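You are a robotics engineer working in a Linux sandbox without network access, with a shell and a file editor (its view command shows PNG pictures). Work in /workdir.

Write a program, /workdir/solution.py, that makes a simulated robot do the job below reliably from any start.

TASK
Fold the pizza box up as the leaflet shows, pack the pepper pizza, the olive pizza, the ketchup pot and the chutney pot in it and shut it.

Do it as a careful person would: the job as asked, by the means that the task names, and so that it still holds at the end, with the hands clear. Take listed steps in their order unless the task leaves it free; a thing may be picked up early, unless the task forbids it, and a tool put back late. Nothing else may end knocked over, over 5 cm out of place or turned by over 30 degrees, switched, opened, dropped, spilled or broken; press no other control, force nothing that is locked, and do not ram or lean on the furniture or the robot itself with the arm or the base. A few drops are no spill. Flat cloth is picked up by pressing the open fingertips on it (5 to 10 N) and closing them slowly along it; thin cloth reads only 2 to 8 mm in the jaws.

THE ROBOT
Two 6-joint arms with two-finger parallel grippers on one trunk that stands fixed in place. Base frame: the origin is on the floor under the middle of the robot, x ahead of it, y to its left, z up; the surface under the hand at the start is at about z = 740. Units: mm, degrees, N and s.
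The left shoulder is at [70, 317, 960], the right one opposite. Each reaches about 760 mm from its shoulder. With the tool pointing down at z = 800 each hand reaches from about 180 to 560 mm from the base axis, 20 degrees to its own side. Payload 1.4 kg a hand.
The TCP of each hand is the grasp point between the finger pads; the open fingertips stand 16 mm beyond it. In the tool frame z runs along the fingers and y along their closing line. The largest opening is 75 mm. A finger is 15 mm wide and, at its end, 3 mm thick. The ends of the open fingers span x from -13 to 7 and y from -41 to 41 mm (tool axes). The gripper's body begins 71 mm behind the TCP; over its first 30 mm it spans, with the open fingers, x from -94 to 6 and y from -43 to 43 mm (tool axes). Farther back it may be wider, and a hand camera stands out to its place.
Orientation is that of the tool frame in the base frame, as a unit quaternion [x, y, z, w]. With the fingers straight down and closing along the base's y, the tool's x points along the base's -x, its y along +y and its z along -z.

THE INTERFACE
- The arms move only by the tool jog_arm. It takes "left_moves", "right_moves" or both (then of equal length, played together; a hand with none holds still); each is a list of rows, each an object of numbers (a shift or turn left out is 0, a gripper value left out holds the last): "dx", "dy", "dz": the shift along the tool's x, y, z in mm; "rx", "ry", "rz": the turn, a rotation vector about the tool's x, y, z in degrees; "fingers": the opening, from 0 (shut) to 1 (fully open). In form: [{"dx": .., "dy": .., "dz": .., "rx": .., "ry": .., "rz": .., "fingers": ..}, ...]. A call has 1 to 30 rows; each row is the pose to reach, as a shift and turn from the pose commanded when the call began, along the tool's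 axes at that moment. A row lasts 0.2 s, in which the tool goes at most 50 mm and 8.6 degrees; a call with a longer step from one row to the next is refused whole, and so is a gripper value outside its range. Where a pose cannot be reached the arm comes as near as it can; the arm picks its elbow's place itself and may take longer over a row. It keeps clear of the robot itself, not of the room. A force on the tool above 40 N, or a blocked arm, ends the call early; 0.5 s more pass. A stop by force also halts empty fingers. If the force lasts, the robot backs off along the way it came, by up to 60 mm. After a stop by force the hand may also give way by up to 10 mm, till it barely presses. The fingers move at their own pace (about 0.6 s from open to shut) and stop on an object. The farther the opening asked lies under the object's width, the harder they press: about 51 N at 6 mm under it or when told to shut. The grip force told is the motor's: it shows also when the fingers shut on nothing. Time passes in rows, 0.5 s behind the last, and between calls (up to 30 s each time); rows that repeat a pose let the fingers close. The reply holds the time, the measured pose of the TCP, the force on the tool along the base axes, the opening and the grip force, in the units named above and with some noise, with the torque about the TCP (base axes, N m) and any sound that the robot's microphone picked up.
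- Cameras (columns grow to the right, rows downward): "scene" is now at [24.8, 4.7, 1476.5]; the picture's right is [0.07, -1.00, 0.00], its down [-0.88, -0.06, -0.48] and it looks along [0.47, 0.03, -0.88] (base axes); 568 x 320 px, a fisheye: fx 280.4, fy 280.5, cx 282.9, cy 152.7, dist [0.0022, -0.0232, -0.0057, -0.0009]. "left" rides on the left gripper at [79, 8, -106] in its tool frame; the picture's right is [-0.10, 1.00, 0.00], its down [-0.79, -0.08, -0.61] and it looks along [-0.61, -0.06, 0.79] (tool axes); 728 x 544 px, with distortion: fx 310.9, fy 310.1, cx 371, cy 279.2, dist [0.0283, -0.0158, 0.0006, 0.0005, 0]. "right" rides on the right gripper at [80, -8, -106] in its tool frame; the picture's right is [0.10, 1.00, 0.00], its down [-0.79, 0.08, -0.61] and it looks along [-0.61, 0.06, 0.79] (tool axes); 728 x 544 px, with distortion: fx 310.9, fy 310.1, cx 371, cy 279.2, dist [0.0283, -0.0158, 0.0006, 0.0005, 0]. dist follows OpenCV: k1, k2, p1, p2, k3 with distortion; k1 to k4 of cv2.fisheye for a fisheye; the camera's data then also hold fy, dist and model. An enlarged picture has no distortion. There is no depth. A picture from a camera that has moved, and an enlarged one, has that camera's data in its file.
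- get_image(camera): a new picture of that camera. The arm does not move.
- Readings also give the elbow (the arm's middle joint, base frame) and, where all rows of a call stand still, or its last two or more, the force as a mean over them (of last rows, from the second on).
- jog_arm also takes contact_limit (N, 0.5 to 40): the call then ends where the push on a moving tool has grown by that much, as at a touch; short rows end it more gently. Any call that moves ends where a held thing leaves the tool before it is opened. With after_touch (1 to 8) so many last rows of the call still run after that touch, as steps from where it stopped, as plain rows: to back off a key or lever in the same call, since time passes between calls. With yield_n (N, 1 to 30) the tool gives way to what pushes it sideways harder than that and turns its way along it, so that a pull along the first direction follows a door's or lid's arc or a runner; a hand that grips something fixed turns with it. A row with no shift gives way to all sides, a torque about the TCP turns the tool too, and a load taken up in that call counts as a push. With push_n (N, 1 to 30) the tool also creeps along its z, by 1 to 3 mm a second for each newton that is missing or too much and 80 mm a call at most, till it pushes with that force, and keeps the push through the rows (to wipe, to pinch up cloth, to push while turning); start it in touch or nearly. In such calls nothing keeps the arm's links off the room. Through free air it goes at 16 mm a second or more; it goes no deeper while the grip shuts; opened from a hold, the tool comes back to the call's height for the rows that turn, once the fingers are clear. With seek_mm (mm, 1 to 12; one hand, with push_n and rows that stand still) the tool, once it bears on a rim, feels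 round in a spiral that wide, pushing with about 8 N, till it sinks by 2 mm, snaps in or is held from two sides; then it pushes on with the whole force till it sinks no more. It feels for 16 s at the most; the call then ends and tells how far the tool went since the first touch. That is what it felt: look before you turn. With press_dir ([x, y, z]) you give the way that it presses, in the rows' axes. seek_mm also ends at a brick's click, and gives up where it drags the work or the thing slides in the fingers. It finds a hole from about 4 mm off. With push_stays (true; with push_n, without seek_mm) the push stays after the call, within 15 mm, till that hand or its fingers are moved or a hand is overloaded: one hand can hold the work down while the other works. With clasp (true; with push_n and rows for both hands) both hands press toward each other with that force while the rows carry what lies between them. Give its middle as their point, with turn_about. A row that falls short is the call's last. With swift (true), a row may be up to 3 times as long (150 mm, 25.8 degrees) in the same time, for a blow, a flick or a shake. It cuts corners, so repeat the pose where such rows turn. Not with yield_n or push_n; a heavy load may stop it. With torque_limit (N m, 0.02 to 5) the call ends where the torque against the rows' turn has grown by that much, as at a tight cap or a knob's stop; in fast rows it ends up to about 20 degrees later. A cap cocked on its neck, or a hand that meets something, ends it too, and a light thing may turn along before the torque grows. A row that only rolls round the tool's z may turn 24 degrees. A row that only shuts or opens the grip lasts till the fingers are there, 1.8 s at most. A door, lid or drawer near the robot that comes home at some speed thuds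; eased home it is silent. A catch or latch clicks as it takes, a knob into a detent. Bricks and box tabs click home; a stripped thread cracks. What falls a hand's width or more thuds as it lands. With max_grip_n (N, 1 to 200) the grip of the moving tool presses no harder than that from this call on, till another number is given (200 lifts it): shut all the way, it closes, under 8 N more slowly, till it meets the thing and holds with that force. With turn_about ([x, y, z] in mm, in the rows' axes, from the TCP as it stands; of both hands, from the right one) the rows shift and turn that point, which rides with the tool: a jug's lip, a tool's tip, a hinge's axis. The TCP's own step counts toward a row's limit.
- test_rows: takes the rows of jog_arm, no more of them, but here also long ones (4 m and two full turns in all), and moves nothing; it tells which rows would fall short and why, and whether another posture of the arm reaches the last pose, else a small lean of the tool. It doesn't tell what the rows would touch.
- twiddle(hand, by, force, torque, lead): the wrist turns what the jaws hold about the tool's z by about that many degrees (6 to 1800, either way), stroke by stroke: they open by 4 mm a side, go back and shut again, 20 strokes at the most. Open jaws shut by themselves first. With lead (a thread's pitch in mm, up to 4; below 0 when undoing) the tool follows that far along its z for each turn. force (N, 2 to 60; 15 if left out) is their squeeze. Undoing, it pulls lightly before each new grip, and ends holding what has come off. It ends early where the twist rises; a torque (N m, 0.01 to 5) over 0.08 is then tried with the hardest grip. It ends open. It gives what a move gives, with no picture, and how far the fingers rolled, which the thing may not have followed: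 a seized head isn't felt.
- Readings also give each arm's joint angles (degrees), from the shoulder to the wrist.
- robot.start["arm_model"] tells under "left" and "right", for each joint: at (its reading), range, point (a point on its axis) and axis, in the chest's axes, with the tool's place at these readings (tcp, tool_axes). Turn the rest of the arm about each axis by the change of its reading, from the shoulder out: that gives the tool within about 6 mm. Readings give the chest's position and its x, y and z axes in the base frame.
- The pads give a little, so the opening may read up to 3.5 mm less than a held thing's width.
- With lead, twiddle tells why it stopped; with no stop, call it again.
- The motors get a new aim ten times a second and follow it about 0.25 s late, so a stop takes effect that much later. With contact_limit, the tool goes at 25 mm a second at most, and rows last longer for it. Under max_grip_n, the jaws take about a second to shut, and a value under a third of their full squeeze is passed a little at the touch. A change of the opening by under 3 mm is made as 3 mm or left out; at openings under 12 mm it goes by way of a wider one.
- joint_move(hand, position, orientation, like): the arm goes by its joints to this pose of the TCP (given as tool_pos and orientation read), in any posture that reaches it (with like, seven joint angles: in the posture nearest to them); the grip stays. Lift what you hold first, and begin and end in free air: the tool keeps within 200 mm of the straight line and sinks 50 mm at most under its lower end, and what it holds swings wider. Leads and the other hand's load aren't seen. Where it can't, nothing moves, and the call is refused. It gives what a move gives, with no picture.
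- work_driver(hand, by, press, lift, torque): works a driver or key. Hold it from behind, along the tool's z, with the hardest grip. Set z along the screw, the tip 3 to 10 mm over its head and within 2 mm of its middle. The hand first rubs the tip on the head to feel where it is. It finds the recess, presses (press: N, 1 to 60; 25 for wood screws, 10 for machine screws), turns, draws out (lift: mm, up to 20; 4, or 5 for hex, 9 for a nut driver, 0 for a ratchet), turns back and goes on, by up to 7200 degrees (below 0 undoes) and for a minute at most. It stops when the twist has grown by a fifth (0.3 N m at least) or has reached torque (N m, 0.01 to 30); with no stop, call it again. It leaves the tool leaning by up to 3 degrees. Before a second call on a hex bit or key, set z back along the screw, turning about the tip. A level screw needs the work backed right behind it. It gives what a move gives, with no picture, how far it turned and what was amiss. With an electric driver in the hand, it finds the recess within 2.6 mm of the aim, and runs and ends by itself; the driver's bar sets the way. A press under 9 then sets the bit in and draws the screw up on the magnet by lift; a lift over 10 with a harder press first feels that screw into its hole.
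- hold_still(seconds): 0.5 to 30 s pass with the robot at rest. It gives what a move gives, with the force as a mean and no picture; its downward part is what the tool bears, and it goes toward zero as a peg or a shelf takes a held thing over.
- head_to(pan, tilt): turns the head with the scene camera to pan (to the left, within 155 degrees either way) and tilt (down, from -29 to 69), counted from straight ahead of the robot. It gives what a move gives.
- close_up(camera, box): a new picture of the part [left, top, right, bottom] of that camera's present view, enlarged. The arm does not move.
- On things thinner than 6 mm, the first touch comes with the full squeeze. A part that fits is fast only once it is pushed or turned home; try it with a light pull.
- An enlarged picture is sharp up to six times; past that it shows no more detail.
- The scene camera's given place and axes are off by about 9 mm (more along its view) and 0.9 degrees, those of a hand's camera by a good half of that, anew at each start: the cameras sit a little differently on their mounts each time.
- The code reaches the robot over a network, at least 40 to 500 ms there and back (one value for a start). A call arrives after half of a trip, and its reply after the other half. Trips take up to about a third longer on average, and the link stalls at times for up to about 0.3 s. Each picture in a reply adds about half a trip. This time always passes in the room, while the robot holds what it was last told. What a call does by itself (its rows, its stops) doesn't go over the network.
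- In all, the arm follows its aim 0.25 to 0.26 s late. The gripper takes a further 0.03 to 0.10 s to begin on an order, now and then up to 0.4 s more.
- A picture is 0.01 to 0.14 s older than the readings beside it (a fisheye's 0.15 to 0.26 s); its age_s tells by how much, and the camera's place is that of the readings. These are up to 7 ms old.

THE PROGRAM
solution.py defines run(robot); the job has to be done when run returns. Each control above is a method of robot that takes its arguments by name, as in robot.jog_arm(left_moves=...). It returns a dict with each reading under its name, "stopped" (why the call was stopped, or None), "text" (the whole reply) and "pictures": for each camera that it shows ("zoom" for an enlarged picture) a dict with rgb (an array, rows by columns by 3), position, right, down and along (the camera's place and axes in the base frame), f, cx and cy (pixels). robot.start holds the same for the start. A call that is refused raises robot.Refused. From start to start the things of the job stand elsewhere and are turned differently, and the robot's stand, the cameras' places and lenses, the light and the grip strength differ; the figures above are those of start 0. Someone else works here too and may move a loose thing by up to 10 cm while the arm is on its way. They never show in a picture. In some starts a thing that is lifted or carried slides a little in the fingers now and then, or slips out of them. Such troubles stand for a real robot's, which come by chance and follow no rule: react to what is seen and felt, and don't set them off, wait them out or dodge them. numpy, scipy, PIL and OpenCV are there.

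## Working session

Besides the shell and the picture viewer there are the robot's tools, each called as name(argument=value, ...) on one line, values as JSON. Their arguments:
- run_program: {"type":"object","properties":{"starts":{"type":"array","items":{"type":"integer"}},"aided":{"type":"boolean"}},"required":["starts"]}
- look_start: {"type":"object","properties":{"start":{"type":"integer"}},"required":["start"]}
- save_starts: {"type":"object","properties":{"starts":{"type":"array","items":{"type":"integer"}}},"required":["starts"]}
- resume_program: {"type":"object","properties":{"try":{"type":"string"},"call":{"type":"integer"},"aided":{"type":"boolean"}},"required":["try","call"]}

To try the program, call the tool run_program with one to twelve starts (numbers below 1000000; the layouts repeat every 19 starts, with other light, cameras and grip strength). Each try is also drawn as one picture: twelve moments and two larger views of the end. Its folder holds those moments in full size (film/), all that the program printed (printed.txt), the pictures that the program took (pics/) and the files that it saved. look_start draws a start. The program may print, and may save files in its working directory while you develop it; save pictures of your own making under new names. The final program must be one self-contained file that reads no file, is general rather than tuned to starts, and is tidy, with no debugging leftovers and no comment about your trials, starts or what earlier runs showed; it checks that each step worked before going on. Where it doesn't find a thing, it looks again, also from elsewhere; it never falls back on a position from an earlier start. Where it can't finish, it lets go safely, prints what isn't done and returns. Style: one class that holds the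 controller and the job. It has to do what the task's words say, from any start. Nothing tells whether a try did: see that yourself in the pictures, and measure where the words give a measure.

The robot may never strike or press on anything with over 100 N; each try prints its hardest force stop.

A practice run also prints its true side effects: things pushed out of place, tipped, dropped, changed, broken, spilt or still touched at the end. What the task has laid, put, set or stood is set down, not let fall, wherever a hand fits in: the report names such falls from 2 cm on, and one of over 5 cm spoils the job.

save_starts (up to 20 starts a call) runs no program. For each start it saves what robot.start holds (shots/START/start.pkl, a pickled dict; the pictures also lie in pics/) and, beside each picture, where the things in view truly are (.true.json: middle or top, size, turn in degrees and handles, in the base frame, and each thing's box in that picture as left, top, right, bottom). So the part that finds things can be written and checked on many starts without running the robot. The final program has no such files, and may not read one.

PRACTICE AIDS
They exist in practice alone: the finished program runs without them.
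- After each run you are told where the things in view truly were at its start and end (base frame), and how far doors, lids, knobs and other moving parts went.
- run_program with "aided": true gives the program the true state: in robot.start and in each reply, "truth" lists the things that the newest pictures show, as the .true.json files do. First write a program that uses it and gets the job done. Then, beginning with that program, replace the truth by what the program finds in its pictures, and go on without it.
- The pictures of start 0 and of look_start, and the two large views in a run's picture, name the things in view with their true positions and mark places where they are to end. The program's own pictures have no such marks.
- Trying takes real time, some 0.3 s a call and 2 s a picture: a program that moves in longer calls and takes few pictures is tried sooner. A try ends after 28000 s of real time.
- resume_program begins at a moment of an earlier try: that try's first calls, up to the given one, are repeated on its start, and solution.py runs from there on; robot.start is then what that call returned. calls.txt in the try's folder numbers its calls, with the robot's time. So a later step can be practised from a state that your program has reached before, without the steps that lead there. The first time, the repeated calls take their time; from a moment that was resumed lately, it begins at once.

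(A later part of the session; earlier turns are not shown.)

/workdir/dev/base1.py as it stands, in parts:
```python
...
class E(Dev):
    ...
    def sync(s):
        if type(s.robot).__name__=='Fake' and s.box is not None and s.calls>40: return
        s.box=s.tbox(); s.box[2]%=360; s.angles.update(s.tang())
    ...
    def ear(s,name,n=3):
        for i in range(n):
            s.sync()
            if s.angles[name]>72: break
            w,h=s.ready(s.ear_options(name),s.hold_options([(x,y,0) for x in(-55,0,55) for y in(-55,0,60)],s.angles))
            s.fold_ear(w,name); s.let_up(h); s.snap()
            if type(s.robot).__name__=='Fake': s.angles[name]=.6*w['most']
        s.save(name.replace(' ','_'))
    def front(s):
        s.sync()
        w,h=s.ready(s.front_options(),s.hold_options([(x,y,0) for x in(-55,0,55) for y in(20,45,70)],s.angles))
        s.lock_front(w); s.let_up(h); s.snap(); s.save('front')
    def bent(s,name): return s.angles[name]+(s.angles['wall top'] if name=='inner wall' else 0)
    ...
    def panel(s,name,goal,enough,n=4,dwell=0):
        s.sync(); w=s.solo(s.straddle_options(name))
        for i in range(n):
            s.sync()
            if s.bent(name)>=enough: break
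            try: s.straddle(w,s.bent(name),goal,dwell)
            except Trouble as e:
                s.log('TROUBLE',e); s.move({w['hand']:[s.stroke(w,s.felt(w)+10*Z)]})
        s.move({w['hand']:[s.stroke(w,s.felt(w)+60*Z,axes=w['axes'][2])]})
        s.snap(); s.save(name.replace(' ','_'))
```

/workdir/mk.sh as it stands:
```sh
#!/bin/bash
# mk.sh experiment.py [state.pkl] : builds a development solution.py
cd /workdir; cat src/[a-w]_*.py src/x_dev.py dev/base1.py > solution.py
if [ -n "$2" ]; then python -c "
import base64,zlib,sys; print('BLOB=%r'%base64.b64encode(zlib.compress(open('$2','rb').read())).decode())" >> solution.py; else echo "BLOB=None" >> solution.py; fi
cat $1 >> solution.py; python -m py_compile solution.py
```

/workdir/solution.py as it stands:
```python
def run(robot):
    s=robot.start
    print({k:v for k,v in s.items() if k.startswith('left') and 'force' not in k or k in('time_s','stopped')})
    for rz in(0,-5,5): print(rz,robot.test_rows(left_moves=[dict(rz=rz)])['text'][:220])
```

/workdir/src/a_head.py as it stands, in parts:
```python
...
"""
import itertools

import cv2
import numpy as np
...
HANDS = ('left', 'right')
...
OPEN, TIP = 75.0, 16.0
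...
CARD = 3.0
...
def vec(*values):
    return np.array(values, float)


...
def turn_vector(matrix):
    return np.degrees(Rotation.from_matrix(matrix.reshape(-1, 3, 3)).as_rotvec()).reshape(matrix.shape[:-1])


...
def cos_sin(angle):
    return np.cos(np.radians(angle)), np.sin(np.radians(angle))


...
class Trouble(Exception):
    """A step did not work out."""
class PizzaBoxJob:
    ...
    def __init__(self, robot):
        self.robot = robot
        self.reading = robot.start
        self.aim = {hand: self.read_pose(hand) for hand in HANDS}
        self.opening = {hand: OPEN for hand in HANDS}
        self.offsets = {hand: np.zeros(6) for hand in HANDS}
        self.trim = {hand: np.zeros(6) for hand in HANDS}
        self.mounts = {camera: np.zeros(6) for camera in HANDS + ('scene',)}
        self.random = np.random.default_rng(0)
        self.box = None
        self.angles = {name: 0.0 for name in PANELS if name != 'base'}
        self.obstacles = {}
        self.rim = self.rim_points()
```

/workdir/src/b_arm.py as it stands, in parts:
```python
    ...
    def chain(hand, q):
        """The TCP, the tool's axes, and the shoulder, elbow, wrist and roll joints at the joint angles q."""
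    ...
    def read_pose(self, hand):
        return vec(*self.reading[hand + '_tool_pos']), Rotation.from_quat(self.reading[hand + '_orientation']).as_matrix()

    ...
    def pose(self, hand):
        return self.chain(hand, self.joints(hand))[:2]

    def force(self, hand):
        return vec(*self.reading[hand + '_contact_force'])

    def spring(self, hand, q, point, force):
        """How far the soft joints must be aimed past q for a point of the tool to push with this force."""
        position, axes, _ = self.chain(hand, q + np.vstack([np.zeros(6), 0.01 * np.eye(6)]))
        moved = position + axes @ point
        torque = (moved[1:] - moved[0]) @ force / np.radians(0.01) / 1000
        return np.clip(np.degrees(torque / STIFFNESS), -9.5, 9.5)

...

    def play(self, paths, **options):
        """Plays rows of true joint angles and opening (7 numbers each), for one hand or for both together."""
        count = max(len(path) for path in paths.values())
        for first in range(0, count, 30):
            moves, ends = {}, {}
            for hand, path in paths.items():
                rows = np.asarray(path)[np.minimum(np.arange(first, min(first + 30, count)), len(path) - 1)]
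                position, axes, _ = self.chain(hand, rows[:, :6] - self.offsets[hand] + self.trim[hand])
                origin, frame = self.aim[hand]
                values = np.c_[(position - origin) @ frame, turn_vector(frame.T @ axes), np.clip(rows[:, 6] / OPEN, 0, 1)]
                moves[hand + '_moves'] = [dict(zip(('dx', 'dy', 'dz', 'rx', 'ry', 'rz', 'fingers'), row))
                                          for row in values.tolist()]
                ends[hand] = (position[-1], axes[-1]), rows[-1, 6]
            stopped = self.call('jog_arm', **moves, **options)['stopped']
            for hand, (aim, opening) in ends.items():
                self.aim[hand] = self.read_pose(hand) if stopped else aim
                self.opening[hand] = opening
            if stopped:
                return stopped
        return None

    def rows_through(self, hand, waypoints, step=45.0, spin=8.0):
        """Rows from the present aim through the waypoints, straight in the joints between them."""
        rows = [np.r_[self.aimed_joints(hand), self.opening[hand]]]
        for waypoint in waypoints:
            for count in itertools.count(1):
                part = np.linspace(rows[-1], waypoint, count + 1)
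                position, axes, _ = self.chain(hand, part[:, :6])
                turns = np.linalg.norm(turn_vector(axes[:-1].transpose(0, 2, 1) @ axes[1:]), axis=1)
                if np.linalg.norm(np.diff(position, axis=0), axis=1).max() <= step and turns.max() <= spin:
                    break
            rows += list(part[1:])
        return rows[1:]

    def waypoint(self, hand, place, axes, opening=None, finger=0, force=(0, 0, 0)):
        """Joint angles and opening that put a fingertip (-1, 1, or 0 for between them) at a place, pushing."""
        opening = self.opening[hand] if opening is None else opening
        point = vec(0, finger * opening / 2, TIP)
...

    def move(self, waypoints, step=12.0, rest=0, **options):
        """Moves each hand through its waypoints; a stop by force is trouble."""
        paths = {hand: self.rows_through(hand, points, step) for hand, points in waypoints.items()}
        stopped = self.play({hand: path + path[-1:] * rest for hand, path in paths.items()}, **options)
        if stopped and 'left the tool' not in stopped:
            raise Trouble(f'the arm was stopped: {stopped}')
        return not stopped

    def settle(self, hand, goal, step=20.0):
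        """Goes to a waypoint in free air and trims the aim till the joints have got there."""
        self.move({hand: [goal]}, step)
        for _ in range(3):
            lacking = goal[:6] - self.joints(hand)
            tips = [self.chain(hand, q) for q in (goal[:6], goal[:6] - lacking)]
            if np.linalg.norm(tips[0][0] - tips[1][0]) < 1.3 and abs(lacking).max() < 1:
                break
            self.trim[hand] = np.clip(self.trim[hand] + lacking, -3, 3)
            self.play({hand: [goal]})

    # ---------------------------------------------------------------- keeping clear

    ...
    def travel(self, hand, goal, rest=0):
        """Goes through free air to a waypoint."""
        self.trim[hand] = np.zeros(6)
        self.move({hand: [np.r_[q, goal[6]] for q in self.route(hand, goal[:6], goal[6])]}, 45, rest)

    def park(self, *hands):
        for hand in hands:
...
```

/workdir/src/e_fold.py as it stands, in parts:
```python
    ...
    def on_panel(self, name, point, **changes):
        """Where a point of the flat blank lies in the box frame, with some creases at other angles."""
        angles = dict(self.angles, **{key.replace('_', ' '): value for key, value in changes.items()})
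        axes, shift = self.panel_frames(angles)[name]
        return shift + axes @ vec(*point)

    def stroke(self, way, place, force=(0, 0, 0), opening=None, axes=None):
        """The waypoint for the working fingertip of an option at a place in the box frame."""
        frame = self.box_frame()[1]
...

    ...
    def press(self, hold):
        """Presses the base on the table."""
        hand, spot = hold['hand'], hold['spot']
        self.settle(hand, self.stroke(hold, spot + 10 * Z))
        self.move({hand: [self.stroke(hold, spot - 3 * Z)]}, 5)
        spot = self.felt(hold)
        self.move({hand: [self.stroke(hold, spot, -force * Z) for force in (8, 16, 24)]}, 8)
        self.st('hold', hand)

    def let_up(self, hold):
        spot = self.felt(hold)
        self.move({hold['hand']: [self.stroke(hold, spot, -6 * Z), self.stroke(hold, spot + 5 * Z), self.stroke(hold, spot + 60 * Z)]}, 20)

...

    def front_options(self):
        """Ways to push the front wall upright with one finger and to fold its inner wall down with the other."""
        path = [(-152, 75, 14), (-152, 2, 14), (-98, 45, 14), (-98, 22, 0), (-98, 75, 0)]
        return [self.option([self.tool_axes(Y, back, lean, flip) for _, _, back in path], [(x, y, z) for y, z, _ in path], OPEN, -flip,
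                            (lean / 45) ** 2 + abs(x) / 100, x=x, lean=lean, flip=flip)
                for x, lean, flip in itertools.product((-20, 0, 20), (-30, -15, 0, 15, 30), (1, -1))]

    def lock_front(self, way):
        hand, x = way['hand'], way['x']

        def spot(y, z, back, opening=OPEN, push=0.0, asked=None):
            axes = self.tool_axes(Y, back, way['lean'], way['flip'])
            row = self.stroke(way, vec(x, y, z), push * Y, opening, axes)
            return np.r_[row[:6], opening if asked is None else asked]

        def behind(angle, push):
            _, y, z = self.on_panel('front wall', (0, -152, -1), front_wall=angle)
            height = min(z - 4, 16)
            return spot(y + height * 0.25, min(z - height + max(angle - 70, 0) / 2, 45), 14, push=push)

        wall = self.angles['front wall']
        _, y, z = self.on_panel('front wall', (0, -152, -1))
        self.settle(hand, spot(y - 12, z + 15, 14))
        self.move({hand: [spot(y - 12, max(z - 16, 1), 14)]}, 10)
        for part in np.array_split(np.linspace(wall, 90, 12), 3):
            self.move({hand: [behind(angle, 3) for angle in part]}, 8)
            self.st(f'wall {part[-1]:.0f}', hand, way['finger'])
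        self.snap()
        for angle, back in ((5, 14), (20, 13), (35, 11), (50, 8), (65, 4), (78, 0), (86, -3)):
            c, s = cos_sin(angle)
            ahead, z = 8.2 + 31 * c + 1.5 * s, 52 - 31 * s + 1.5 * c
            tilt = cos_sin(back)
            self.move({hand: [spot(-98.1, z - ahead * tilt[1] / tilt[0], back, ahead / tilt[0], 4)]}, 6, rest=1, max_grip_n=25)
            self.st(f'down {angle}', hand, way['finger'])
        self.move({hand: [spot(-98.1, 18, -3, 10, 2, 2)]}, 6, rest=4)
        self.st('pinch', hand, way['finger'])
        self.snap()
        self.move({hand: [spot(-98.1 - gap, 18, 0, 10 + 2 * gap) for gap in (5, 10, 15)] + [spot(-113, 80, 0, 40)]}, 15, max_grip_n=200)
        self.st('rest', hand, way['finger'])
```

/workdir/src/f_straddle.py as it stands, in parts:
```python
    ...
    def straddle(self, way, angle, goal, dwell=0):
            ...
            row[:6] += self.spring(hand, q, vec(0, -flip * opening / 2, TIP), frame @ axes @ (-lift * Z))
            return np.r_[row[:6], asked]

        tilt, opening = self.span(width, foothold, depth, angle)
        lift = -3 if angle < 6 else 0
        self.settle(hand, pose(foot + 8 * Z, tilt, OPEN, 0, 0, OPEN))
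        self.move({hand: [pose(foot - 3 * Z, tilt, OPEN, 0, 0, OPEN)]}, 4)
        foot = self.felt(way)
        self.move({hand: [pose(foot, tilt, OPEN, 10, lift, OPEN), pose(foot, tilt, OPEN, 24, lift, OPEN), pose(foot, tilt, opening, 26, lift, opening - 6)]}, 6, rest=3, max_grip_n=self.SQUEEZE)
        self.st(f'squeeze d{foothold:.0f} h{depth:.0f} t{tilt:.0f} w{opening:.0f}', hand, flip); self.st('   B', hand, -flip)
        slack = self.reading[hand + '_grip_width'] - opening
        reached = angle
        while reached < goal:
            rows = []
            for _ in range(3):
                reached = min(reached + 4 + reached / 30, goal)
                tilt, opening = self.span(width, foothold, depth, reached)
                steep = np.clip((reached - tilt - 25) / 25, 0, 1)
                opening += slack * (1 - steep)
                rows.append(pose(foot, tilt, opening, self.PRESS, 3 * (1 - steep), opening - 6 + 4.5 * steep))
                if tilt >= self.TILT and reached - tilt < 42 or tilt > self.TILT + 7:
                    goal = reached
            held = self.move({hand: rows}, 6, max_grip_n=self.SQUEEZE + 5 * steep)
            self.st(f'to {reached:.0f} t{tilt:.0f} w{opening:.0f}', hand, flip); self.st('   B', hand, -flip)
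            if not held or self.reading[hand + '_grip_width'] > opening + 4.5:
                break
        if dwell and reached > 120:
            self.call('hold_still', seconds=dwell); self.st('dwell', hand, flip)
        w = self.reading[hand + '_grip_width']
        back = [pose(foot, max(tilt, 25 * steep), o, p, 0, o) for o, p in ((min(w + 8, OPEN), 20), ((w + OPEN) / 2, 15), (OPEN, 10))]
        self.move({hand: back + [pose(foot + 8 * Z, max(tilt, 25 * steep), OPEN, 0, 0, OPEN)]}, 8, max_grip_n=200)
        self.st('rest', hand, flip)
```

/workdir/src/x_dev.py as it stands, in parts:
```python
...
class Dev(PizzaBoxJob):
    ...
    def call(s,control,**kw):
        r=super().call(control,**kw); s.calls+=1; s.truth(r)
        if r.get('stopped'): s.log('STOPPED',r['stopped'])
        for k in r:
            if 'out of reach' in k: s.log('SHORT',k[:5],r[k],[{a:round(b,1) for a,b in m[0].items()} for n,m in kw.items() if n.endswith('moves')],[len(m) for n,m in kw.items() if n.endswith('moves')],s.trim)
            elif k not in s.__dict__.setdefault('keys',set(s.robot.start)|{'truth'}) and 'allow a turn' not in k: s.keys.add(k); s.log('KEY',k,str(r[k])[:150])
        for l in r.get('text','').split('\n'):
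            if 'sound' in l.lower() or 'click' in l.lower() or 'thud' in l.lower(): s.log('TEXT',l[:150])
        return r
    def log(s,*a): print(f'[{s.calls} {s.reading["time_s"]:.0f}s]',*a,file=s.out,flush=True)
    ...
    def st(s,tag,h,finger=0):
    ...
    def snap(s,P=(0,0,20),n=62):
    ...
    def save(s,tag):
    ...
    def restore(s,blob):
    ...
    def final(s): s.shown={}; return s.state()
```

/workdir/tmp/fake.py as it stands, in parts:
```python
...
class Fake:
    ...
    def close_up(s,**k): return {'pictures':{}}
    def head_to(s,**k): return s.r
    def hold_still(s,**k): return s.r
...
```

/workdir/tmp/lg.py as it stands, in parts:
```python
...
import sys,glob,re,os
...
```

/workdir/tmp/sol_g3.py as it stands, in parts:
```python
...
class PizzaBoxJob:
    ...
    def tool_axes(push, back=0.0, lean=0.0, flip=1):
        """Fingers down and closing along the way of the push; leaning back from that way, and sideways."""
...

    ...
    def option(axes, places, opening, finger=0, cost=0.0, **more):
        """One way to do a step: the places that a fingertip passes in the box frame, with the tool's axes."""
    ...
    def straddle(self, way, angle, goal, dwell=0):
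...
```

```bash
cd /workdir && python - <<'E'
p='src/b_arm.py'; t=open(p).read()
a=t.index('    def play(self'); b=t.index('    def rows_through')
t=t[:a]+'''    def play(self, paths, **options):
        """Plays rows of true joint angles and opening (7 numbers each), for one hand or for both together.
        Gives why it ended early, or None, and the number of rows that are done."""
        count = max(len(path) for path in paths.values())
        for first in range(0, count, 30):
            moves, ends = {}, {}
            for hand, path in paths.items():
                rows = np.asarray(path)[np.minimum(np.arange(first, min(first + 30, count)), len(path) - 1)]
                position, axes, _ = self.chain(hand, rows[:, :6] - self.offsets[hand] + self.trim[hand])
                origin, frame = self.aim[hand]
                values = np.c_[(position - origin) @ frame, turn_vector(frame.T @ axes), np.clip(rows[:, 6] / OPEN, 0, 1)]
                moves[hand + '_moves'] = [dict(zip(('dx', 'dy', 'dz', 'rx', 'ry', 'rz', 'fingers'), row))
                                          for row in values.tolist()]
                ends[hand] = (position[-1], axes[-1]), rows[-1, 6]
            reply = self.call('jog_arm', **moves, **options)
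            short = [f'{key}: {reply[key]}' for key in reply if 'hand out of reach' in key]
            stopped = reply['stopped'] or ''.join(short)
            for hand, (aim, opening) in ends.items():
                self.aim[hand] = self.read_pose(hand) if stopped else aim
                self.opening[hand] = opening
                self.adrift[hand] |= bool(short)
            if stopped:
                row = re.search(r'row (\\d+)', stopped)
                return stopped, first + (int(row[1]) if row else 0)
        return None, count

    def anchor(self, hand):
        """Makes sure of the commanded pose, from which the rows count."""
        position, axes = self.aim[hand]
        try:
            self.call('joint_move', hand=hand, position=position.tolist(), like=self.reading[hand + '_joint angles'],
                      orientation=Rotation.from_matrix(axes).as_quat().tolist())
            self.adrift[hand] = False
        except self.robot.Refused:
            pass

'''+t[b:]
a=t.index('    def move(self'); b=t.index('    def settle')
t=t[:a]+'''    def move(self, waypoints, step=12.0, rest=0, holding=False, **options):
        """Moves each hand through its waypoints; a stop by force is trouble. Tells whether a hold has lasted."""
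        paths = {hand: self.rows_through(hand, points, step) for hand, points in waypoints.items()}
        paths = {hand: path + path[-1:] * rest for hand, path in paths.items()}
        for _ in range(3):
            stopped, done = self.play(paths, **options)
            if not stopped or holding and 'left the tool' in stopped:
                return not stopped
            if 'left the tool' not in stopped and 'out of reach' not in stopped:
                break
            paths = {hand: self.rows_through(hand, path[done:] or path[-1:]) for hand, path in paths.items()}
        raise Trouble(f'the arm was stopped: {stopped}')

    def bear_down(self, hand, row, finger, force):
        """Trims the aim till the fingertip presses down with this force."""
        for _ in range(3):
            lacking = force - self.force(hand)[2]
            if abs(lacking) < 3.5:
                break
            self.trim[hand] = self.trim[hand] + self.spring(hand, row[:6], vec(0, finger * row[6] / 2, TIP), -np.clip(lacking, -10, 10) * Z)
            self.move({hand: [row]})

'''+t[b:]
t=t.replace("""            self.play({hand: [goal]})

    # ---------------------------------------------------------------- keeping""","""            self.move({hand: [goal]})

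    # ---------------------------------------------------------------- keeping""")
t=t.replace("""        self.trim[hand] = np.zeros(6)
        self.move({hand: [np.r_[q, goal[6]]""","""        self.trim[hand] = np.zeros(6)
        if self.adrift[hand]:
            self.anchor(hand)
        self.move({hand: [np.r_[q, goal[6]]""")
open(p,'w').write(t)
p='src/a_head.py'; t=open(p).read()
t=t.replace("import itertools\n","import itertools\nimport re\n").replace("        self.opening = {hand: OPEN for hand in HANDS}\n","        self.adrift = {hand: True for hand in HANDS}\n        self.opening = {hand: OPEN for hand in HANDS}\n")
open(p,'w').write(t)
p='src/f_straddle.py'; t=open(p).read()
t=t.replace("held = self.move({hand: rows}, 6, max_grip_n","held = self.move({hand: rows}, 6, holding=True, max_grip_n")
t=t.replace("""        self.move({hand: [pose(foot, tilt, OPEN, 10, lift, OPEN), pose(foot, tilt, OPEN, 24, lift, OPEN), pose(foot, tilt, opening, 26, lift, opening - 6)]}, 6, rest=3, max_grip_n=self.SQUEEZE)
""","""        trim = self.trim[hand]
        self.move({hand: [pose(foot, tilt, OPEN, press, lift, OPEN) for press in (10, 24)]}, 6)
        self.bear_down(hand, pose(foot, tilt, OPEN, 24, lift, OPEN), flip, 22)
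        self.move({hand: [pose(foot, tilt, opening, 26, lift, opening - 6)]}, 6, rest=3, max_grip_n=self.SQUEEZE)
""")
t=t.replace("""        self.move({hand: back + [pose(foot + 8 * Z, max(tilt, 25 * steep), OPEN, 0, 0, OPEN)]}, 8, max_grip_n=200)
""","""        self.move({hand: back}, 8, max_grip_n=200)
        self.trim[hand] = trim
        self.move({hand: [pose(foot + 8 * Z, max(tilt, 25 * steep), OPEN, 0, 0, OPEN)]}, 8)
""")
open(p,'w').write(t)
p='src/e_fold.py'; t=open(p).read()
t=t.replace("""        self.move({hand: [self.stroke(hold, spot, -force * Z) for force in (8, 16, 24)]}, 8)
""","""        self.move({hand: [self.stroke(hold, spot, -force * Z) for force in (8, 16, 24)]}, 8)
        self.bear_down(hand, self.stroke(hold, spot, -24 * Z), 0, 23)
""")
t=t.replace("self.stroke(hold, spot + 5 * Z), self.stroke(hold, spot + 60 * Z)]}, 20)","self.stroke(hold, spot + 8 * Z), self.stroke(hold, spot + 68 * Z)]}, 20)")
a=t.index('    def front_options')
t=t[:a]+'''    def front_options(self):
        """Ways to raise the front wall with one finger and to fold its inner wall down with the other."""
        path = [(-185, 95, 0), (-185, 35, 0), (-155, 80, -18), (-152, 2, 14), (-98, 45, 14), (-98, 45, 40), (-98, 22, 0), (-98, 75, 0)]
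        return [self.option([self.tool_axes(Y, back, lean, flip) for _, _, back in path], [(x, y, z) for y, z, _ in path], OPEN, -flip,
                            (lean / 45) ** 2 + abs(x) / 100, x=x, lean=lean, flip=flip)
                for x, lean, flip in itertools.product((-20, 0, 20), (-30, -15, 0, 15, 30), (1, -1))]

    def lift_front(self, way):
        """Pulls the front wall off the table by the upright inner wall."""
        hand, wall = way['hand'], self.angles['front wall']
        slope = wall + self.angles['wall top']

        def hold(share, opening, height=0.0):
            angle, upright = wall + share * (56 - wall), slope + share * (108 - slope)
            place = self.on_panel('inner wall', (way['x'], -178, CARD / 2), front_wall=angle, wall_top=upright - angle)
            axes = self.tool_axes(Y, np.clip(90 - upright, -18, 14), way['lean'], way['flip'])
            return self.stroke(dict(way, finger=0), place + height * Z, opening=opening, axes=axes)

        self.settle(hand, hold(0, 50, 35))
        self.move({hand: [hold(0, 50), hold(0, 16), hold(0, 0)]}, 10, rest=4, max_grip_n=30)
        self.st('grip', hand)
        self.move({hand: [hold(share, 0) for share in np.linspace(0, 1, 12)]}, 8, rest=2)
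        self.st('lifted', hand)
        self.move({hand: [hold(share, 0) for share in np.linspace(1, 0.5, 5)] + [hold(0.5, 40)] * 3 + [hold(0.5, 40, 40)]}, 10)
        self.st('rest', hand)

    def lock_front(self, way):
        hand, x = way['hand'], way['x']

        def spot(y, z, back, opening=OPEN, push=0.0, down=0.0, asked=None):
            axes = self.tool_axes(Y, back, way['lean'], way['flip'])
            row = self.stroke(way, vec(x, y, z), push * Y, opening, axes)
            row[:6] += self.spring(hand, row[:6], vec(0, -way['finger'] * opening / 2, TIP), -down * Z)
            return np.r_[row[:6], opening if asked is None else asked]

        def behind(angle):
            _, y, z = self.on_panel('front wall', (0, -152, -1), front_wall=angle)
            height = min(z - 4, 16)
            return spot(y + height * 0.25, min(z - height + max(angle - 70, 0) / 2, 45), 14, push=2 + angle / 20)

        wall = self.angles['front wall']
        _, y, z = self.on_panel('front wall', (0, -152, -1))
        self.move({hand: [spot(y - 12, 75, 14)]}, 20)
        self.settle(hand, spot(y - 12, z + 15, 14))
        self.move({hand: [spot(y - 12, max(z - 16, 1), 14)]}, 10)
        self.move({hand: [behind(angle) for angle in np.linspace(wall, 90, 12)]}, 8)
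        self.st('wall', hand, way['finger'])
        self.move({hand: [spot(-98.1, 44, back, push=6) for back in (20, 27, 34, 40)]}, 8)
        self.st('tilted', hand, way['finger'])
        self.snap()
        for slope, back in ((36, 40), (20, 34), (0, 23), (-20, 15), (-35, 11), (-50, 8), (-65, 4), (-78, 0), (-86, -3)):
            c, s = cos_sin(slope)
            ahead, z = 8.2 + 33 * c - 1.5 * s, 52 + 33 * s + 1.5 * c + (4 if slope > 30 else 0)
            tilt = cos_sin(back)
            self.move({hand: [spot(-98.1, z - ahead * tilt[1] / tilt[0], back, ahead / tilt[0], 6, 9 * c * (slope < 10))]}, 6, rest=1, max_grip_n=30)
            self.st(f'down {slope}', hand, way['finger']); self.st('   B', hand, -way['finger'])
        self.move({hand: [spot(-98.1, 18, -3, 10, 3, 0, 2)]}, 6, rest=4)
        self.st('pinch', hand, way['finger'])
        self.snap()
        self.move({hand: [spot(-98.1 - gap, 18, 0, 10 + 2 * gap) for gap in (5, 10, 15)] + [spot(-113, 80, 0, 40)]}, 15, max_grip_n=200)
        self.st('rest', hand, way['finger'])
'''
open(p,'w').write(t)
p='dev/base1.py'; t=open(p).read()
t=t.replace("        s.lock_front(w); s.let_up(h)","        if s.angles['front wall']<15: s.lift_front(w); s.snap(); s.sync(); s.save('lifted')\n        s.lock_front(w); s.let_up(h)")
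open(p,'w').write(t)
p='src/x_dev.py'; t=open(p).read()
t=t.replace("""            elif k not in s.__dict__.setdefault('keys',set(s.robot.start)|{'truth'}) and 'allow a turn' not in k: s.keys.add(k); s.log('KEY',k,str(r[k])[:150])\n""","")
open(p,'w').write(t)
p='tmp/fake.py'; t=open(p).read()
t=t.replace("    def head_to(","    def joint_move(s,**k): return s.r\n    def head_to(")
open(p,'w').write(t)
E
cat > dev/g4.py <<'E'
def run(robot):
    s=E(robot); s.restore(BLOB)
    try: s.front()
    except Trouble as e: print('TROUBLE',e)
    print(s.final())
E
./mk.sh dev/g4.py runs/024_start8/state_inner_wall.pkl
```

```text
(no output)
```

resume_program(try="024_start8", call=238, aided=true)

```text
start 8: the program ran to its end; ended at 570 s after 34 calls; force stops 1, the hardest at 44 N; side effects: box is still touched; box front is still touched; box inner is still touched; picture: runs/026_start8/film.png
truly, at the start (base frame, mm): pizza box middle [340.0, -9.0, 741.0], turned 137.0 degrees; pepper pizza middle [720.0, -13.0, 755.0], turned 178.0 degrees; pizza box inside top [338.0, -10.0, 743.0], turned 137.0 degrees; olive pizza middle [719.0, 73.0, 755.0], turned -178.0 degrees; ketchup pot middle [757.0, 181.0, 760.0], turned -180.0 degrees; chutney pot middle [681.0, 181.0, 760.0], turned -180.0 degrees; pizza box back wall middle [256.0, -98.0, 741.0], turned to -0.0 degrees (shut 90.0, open 0.0); pizza box left back ear middle [349.0, -184.0, 741.0], turned to 0.0 degrees (shut 90.0, open 0.0); pizza box left side middle [432.0, -96.0, 741.0], turned to 0.0 degrees (shut 90.0, open 0.0); pizza box lid middle [177.0, -183.0, 741.0], turned to 0.0 degrees (shut 90.0, open 0.0); pizza box left lid wing middle [259.0, -265.0, 741.0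], turned to 0.0 degrees (shut 90.0, open 0.0); pizza box right front ear middle [331.0, 167.0, 741.0], turned to -0.0 degrees (shut 90.0, open 0.0); pizza box right back ear middle [164.0, -11.0, 741.0], turned to 0.0 degrees (shut 90.0, open 0.0); pizza box right side middle [247.0, 77.0, 741.0], turned to 0.0 degrees (shut 90.0, open 0.0); pizza box right lid wing middle [89.0, -106.0, 741.0], turned to 0.0 degrees (shut 90.0, open 0.0); box leaflet middle [530.0, -304.0, 873.0], turned -144.0 degrees
truly, at the end (base frame, mm): pizza box middle [327.0, -79.0, 741.0], turned 136.0 degrees; pepper pizza middle [720.0, -13.0, 755.0], turned 178.0 degrees; pizza box inside top [326.0, -80.0, 743.0], turned 136.0 degrees; olive pizza middle [719.0, 73.0, 755.0], turned -178.0 degrees; ketchup pot middle [757.0, 181.0, 760.0], turned -180.0 degrees; chutney pot middle [681.0, 181.0, 760.0], turned -180.0 degrees; pizza box wall top middle [387.0, -15.0, 792.0], turned to 64.4 degrees (shut 90.0, open 0.0); pizza box inner wall middle [369.0, -35.0, 799.0], turned to 6.8 degrees (shut 90.0, open 0.0); pizza box front wall middle [392.0, -11.0, 767.0], turned to 96.5 degrees (shut 90.0, open 0.0); pizza box right front ear middle [316.0, 34.0, 771.0], turned to 130.2 degrees (shut 90.0, open 0.0); pizza box left side middle [404.0, -153.0, 766.0], turned to 77.4 degrees (shut 90.0, open 0.0); pizza box back wall middle [243.0, -167.0, 741.0], turned to 0.0 degrees (shut 90.0, open 0.0); pizza box left back ear middle [321.0, -240.0, 766.0], turned to -0.5 degrees (shut 90.0, open 0.0); pizza box right side middle [249.0, -5.0, 766.0], turned to 76.7 degrees (shut 90.0, open 0.0); pizza box left front ear middle [440.0, -83.0, 771.0], turned to 128.8 degrees (shut 90.0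, open 0.0); pizza box right back ear middle [165.0, -92.0, 766.0], turned to -1.2 degrees (shut 90.0, open 0.0)
truly, parts that move: pizza box back wall turns from 90 (shut) to 0 (open) degrees: -0 at the start, -0.5 to 0.6 on the way, 0 at the end; pizza box left back ear turns from 90 (shut) to 0 (open) degrees: 0 at the start, -0.5 to 0 on the way, -0.5 at the end; pizza box left side turns from 90 (shut) to 0 (open) degrees: 0 at the start, 0 to 84.8 on the way, 77.4 at the end; pizza box lid turns from 90 (shut) to 0 (open) degrees: 0 at the start, 0 to 0.1 on the way, -0 at the end; pizza box left lid wing turns from 90 (shut) to 0 (open) degrees: 0 at the start, 0 to 0 on the way, 0 at the end; pizza box right front ear turns from 90 (shut) to 0 (open) degrees: -0 at the start, -2.7 to 144.7 on the way, 130.2 at the end; pizza box right back ear turns from 90 (shut) to 0 (open) degrees: 0 at the start, -1.2 to 0 on the way, -1.2 at the end; pizza box right side turns from 90 (shut) to 0 (open) degrees: 0 at the start, 0 to 85.3 on the way, 76.7 at the end
TROUBLE the arm was stopped: stopped in row 3 (left hand): the force on the tool passed its limit at 44 N (the readings are from after the stop); the commanded pose is now the measured one
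LS=77 RFE=130 RS=77 FW=96 WT=64 LFE=129 IW=7 box[327. -79. 136.]
```

```bash
cd /workdir && python tmp/lg.py - | cut -c1-260
```

```text
[238 512s] placements 132 (np.float64(1.7580007854866242), array([329., -78., 135])) cpu 1.2
[238 512s] plan 1.76 left {'flip': -1, 'lean': -30, 'x': 20} x [0.9 0 -0.5] z [-0.5 0 -0.9] hold [-55 45 3] [-0.2 -0.2 -0.9] cpu 1.2
[248 532s] hold r tip [-52.9 53.6 -1.9] F [0.2 2.5 21.7] w 0.0 g 11.3 box[329 -78 135]
[254 545s] grip l tip [17.9 -146 36] F [2.3 0.4 2.7] w 2.4 g 27.5
[255 548s] lifted l tip [16.5 -117.1 71.7] F [-1.1 -3.1 -6.7] w 2.4 g 28.5 FW=44 WT=67 IW=-1
[256 552s] rest l tip [16.1 -135.9 95] F [0.1 0.1 -4.3] w 40.2 g 0.1 FW=18 WT=74
[258 552s] SAVED lifted call 258
[265 562s] wall l tip [21.9 -91.6 40] F [-7.6 -7.3 -5.1] w 75.1 g 0.2 RFE=117 FW=89 WT=68 LFE=106 box[329 -78 136]
[266 564s] tilted l tip [23.9 -99.2 38.9] F [6.1 -2 0] w 75.1 g 0.2 RFE=105 FW=83 LFE=96 box[328 -78 136]
[269 566s] down 36 l tip [25.1 -93.6 45.4] F [5.9 0.4 0.4] w 47.0 g 1.3 RFE=118 FW=92 WT=64 LFE=106 box[327 -78 136] B[24.1 -58.2 76.3]
[270 567s] down 20 l tip [23.9 -89.5 41.8] F [-2.9 -10.3 3.4] w 47.0 g 1.8 LS=77 RFE=123 RS=74 FW=95 LFE=121 B[23.7 -52.2 70.3]
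[271 569s] down 0 l tip [25.1 -86.9 42.4] F [5.9 -13.6 23.6] w 44.0 g 2.1 RFE=129 RS=76 FW=97 WT=61 LFE=127 IW=8 box[327 -79 136] B[24.9 -47.9 62.7]
[272 570s] STOPPED stopped in row 3 (left hand): the force on the tool passed its limit at 44 N (the readings are from after the stop); the commanded pose is now the measured one
```

```bash
cd /workdir && cat dev/g2.py
python - <<'E'
p='dev/base1.py'; t=open(p).read()
t=t.replace("""            try: s.straddle(w,s.bent(name),goal,dwell)""","""            try: s.straddle(w,s.bent(name),goal+(6 if s.bent(name)>enough-12 else 0),dwell)""")
open(p,'w').write(t)
p='src/e_fold.py'; t=open(p).read()
t=t.replace("spot(-98.1, 44, back, push=6)","spot(-98.1, 44, back, push=5)").replace("ahead / tilt[0], 6, 9 * c","ahead / tilt[0], 4, 9 * c").replace("push=2 + angle / 20","push=2 + angle / 30")
open(p,'w').write(t)
E
cat > dev/g5.py <<'E'
def run(robot):
    s=E(robot); s.restore(BLOB)
    try:
        s.panel('left side',150,85,n=5,dwell=10); s.panel('right side',150,85,n=5,dwell=10)
        s.ear('left front ear'); s.ear('right front ear')
        s.panel('inner wall',172,85,n=6,dwell=8)
        s.front()
    except Trouble as e: print('TROUBLE',e)
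    print(s.final())
E
./mk.sh dev/g5.py runs/015_start8/state_cal.pkl
```

```text
def run(robot):
    s=E(robot); s.restore(BLOB)
    try:
        s.panel('left side',140,66,dwell=25); s.panel('right side',140,66,dwell=5)
        s.ear('left',-1); s.ear('right',-1)
        s.front()
    except Trouble as e: print('TROUBLE',e)
    print(s.state())
```

resume_program(try="015_start8", call=30, aided=true)

```text
start 8: the program ran to its end; ended at 754 s after 364 calls; force stops 0; side effects: none; picture: runs/027_start8/film.png
truly, at the start (base frame, mm): pizza box middle [340.0, -9.0, 741.0], turned 137.0 degrees; pepper pizza middle [720.0, -13.0, 755.0], turned 178.0 degrees; pizza box inside top [338.0, -10.0, 743.0], turned 137.0 degrees; olive pizza middle [719.0, 73.0, 755.0], turned -178.0 degrees; ketchup pot middle [757.0, 181.0, 760.0], turned -180.0 degrees; chutney pot middle [681.0, 181.0, 760.0], turned -180.0 degrees; pizza box back wall middle [256.0, -98.0, 741.0], turned to -0.0 degrees (shut 90.0, open 0.0); pizza box left back ear middle [349.0, -184.0, 741.0], turned to 0.0 degrees (shut 90.0, open 0.0); pizza box left side middle [432.0, -96.0, 741.0], turned to 0.0 degrees (shut 90.0, open 0.0); pizza box lid middle [177.0, -183.0, 741.0], turned to 0.0 degrees (shut 90.0, open 0.0); pizza box left lid wing middle [259.0, -265.0, 741.0], turned to 0.0 degrees (shut 90.0, open 0.0); pizza box right front ear middle [331.0, 167.0, 741.0], turned to -0.0 degrees (shut 90.0, open 0.0); pizza box right back ear middle [164.0, -11.0, 741.0], turned to 0.0 degrees (shut 90.0, open 0.0); pizza box right side middle [247.0, 77.0, 741.0], turned to 0.0 degrees (shut 90.0, open 0.0); pizza box right lid wing middle [89.0, -106.0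, 741.0], turned to 0.0 degrees (shut 90.0, open 0.0); box leaflet middle [530.0, -304.0, 873.0], turned -144.0 degrees
truly, at the end (base frame, mm): pizza box middle [305.0, -80.0, 742.0], turned 123.0 degrees; pepper pizza middle [720.0, -13.0, 755.0], turned 178.0 degrees; pizza box inside top [303.0, -80.0, 743.0], turned 123.0 degrees; olive pizza middle [719.0, 73.0, 755.0], turned -178.0 degrees; ketchup pot middle [757.0, 181.0, 760.0], turned -180.0 degrees; chutney pot middle [681.0, 181.0, 760.0], turned -180.0 degrees; pizza box inner wall middle [389.0, -26.0, 793.0], turned to 32.9 degrees (shut 90.0, open 0.0); pizza box wall top middle [411.0, -12.0, 783.0], turned to 79.5 degrees (shut 90.0, open 0.0); pizza box front wall middle [400.0, -19.0, 761.0], turned to 50.6 degrees (shut 90.0, open 0.0); pizza box right front ear middle [346.0, 34.0, 768.0], turned to 85.1 degrees (shut 90.0, open 0.0); pizza box left side middle [359.0, -165.0, 767.0], turned to 89.2 degrees (shut 90.0, open 0.0); pizza box left front ear middle [424.0, -90.0, 767.0], turned to 86.6 degrees (shut 90.0, open 0.0); pizza box left back ear middle [263.0, -237.0, 766.0], turned to -16.6 degrees (shut 90.0, open 0.0); pizza box back wall middle [202.0, -145.0, 742.0], turned to 0.0 degrees (shut 90.0, open 0.0); pizza box right side middle [249.0, 7.0, 767.0], turned to 86.7 degrees (shut 90.0, open 0.0); pizza box right back ear middle [146.0, -55.0, 766.0], turned to -6.5 degrees (shut 90.0, open 0.0)
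truly, parts that move: pizza box back wall turns from 90 (shut) to 0 (open) degrees: -0 at the start, -0.2 to 0.9 on the way, 0 at the end; pizza box left back ear turns from 90 (shut) to 0 (open) degrees: 0 at the start, -36.1 to 0 on the way, -16.6 at the end; pizza box left side turns from 90 (shut) to 0 (open) degrees: 0 at the start, 0 to 150 on the way, 89.2 at the end; pizza box lid turns from 90 (shut) to 0 (open) degrees: 0 at the start, -0.1 to 0.1 on the way, -0 at the end; pizza box left lid wing turns from 90 (shut) to 0 (open) degrees: 0 at the start, 0 to 0 on the way, 0 at the end; pizza box right front ear turns from 90 (shut) to 0 (open) degrees: -0 at the start, -17.6 to 144.1 on the way, 85.1 at the end; pizza box right back ear turns from 90 (shut) to 0 (open) degrees: 0 at the start, -17.6 to 0 on the way, -6.5 at the end; pizza box right side turns from 90 (shut) to 0 (open) degrees: 0 at the start, 0 to 142.9 on the way, 86.7 at the end
LBE=-17 LS=89 RFE=85 RBE=-6 RS=87 FW=51 WT=80 LFE=87 IW=33 box[305. -80. 123.]
```

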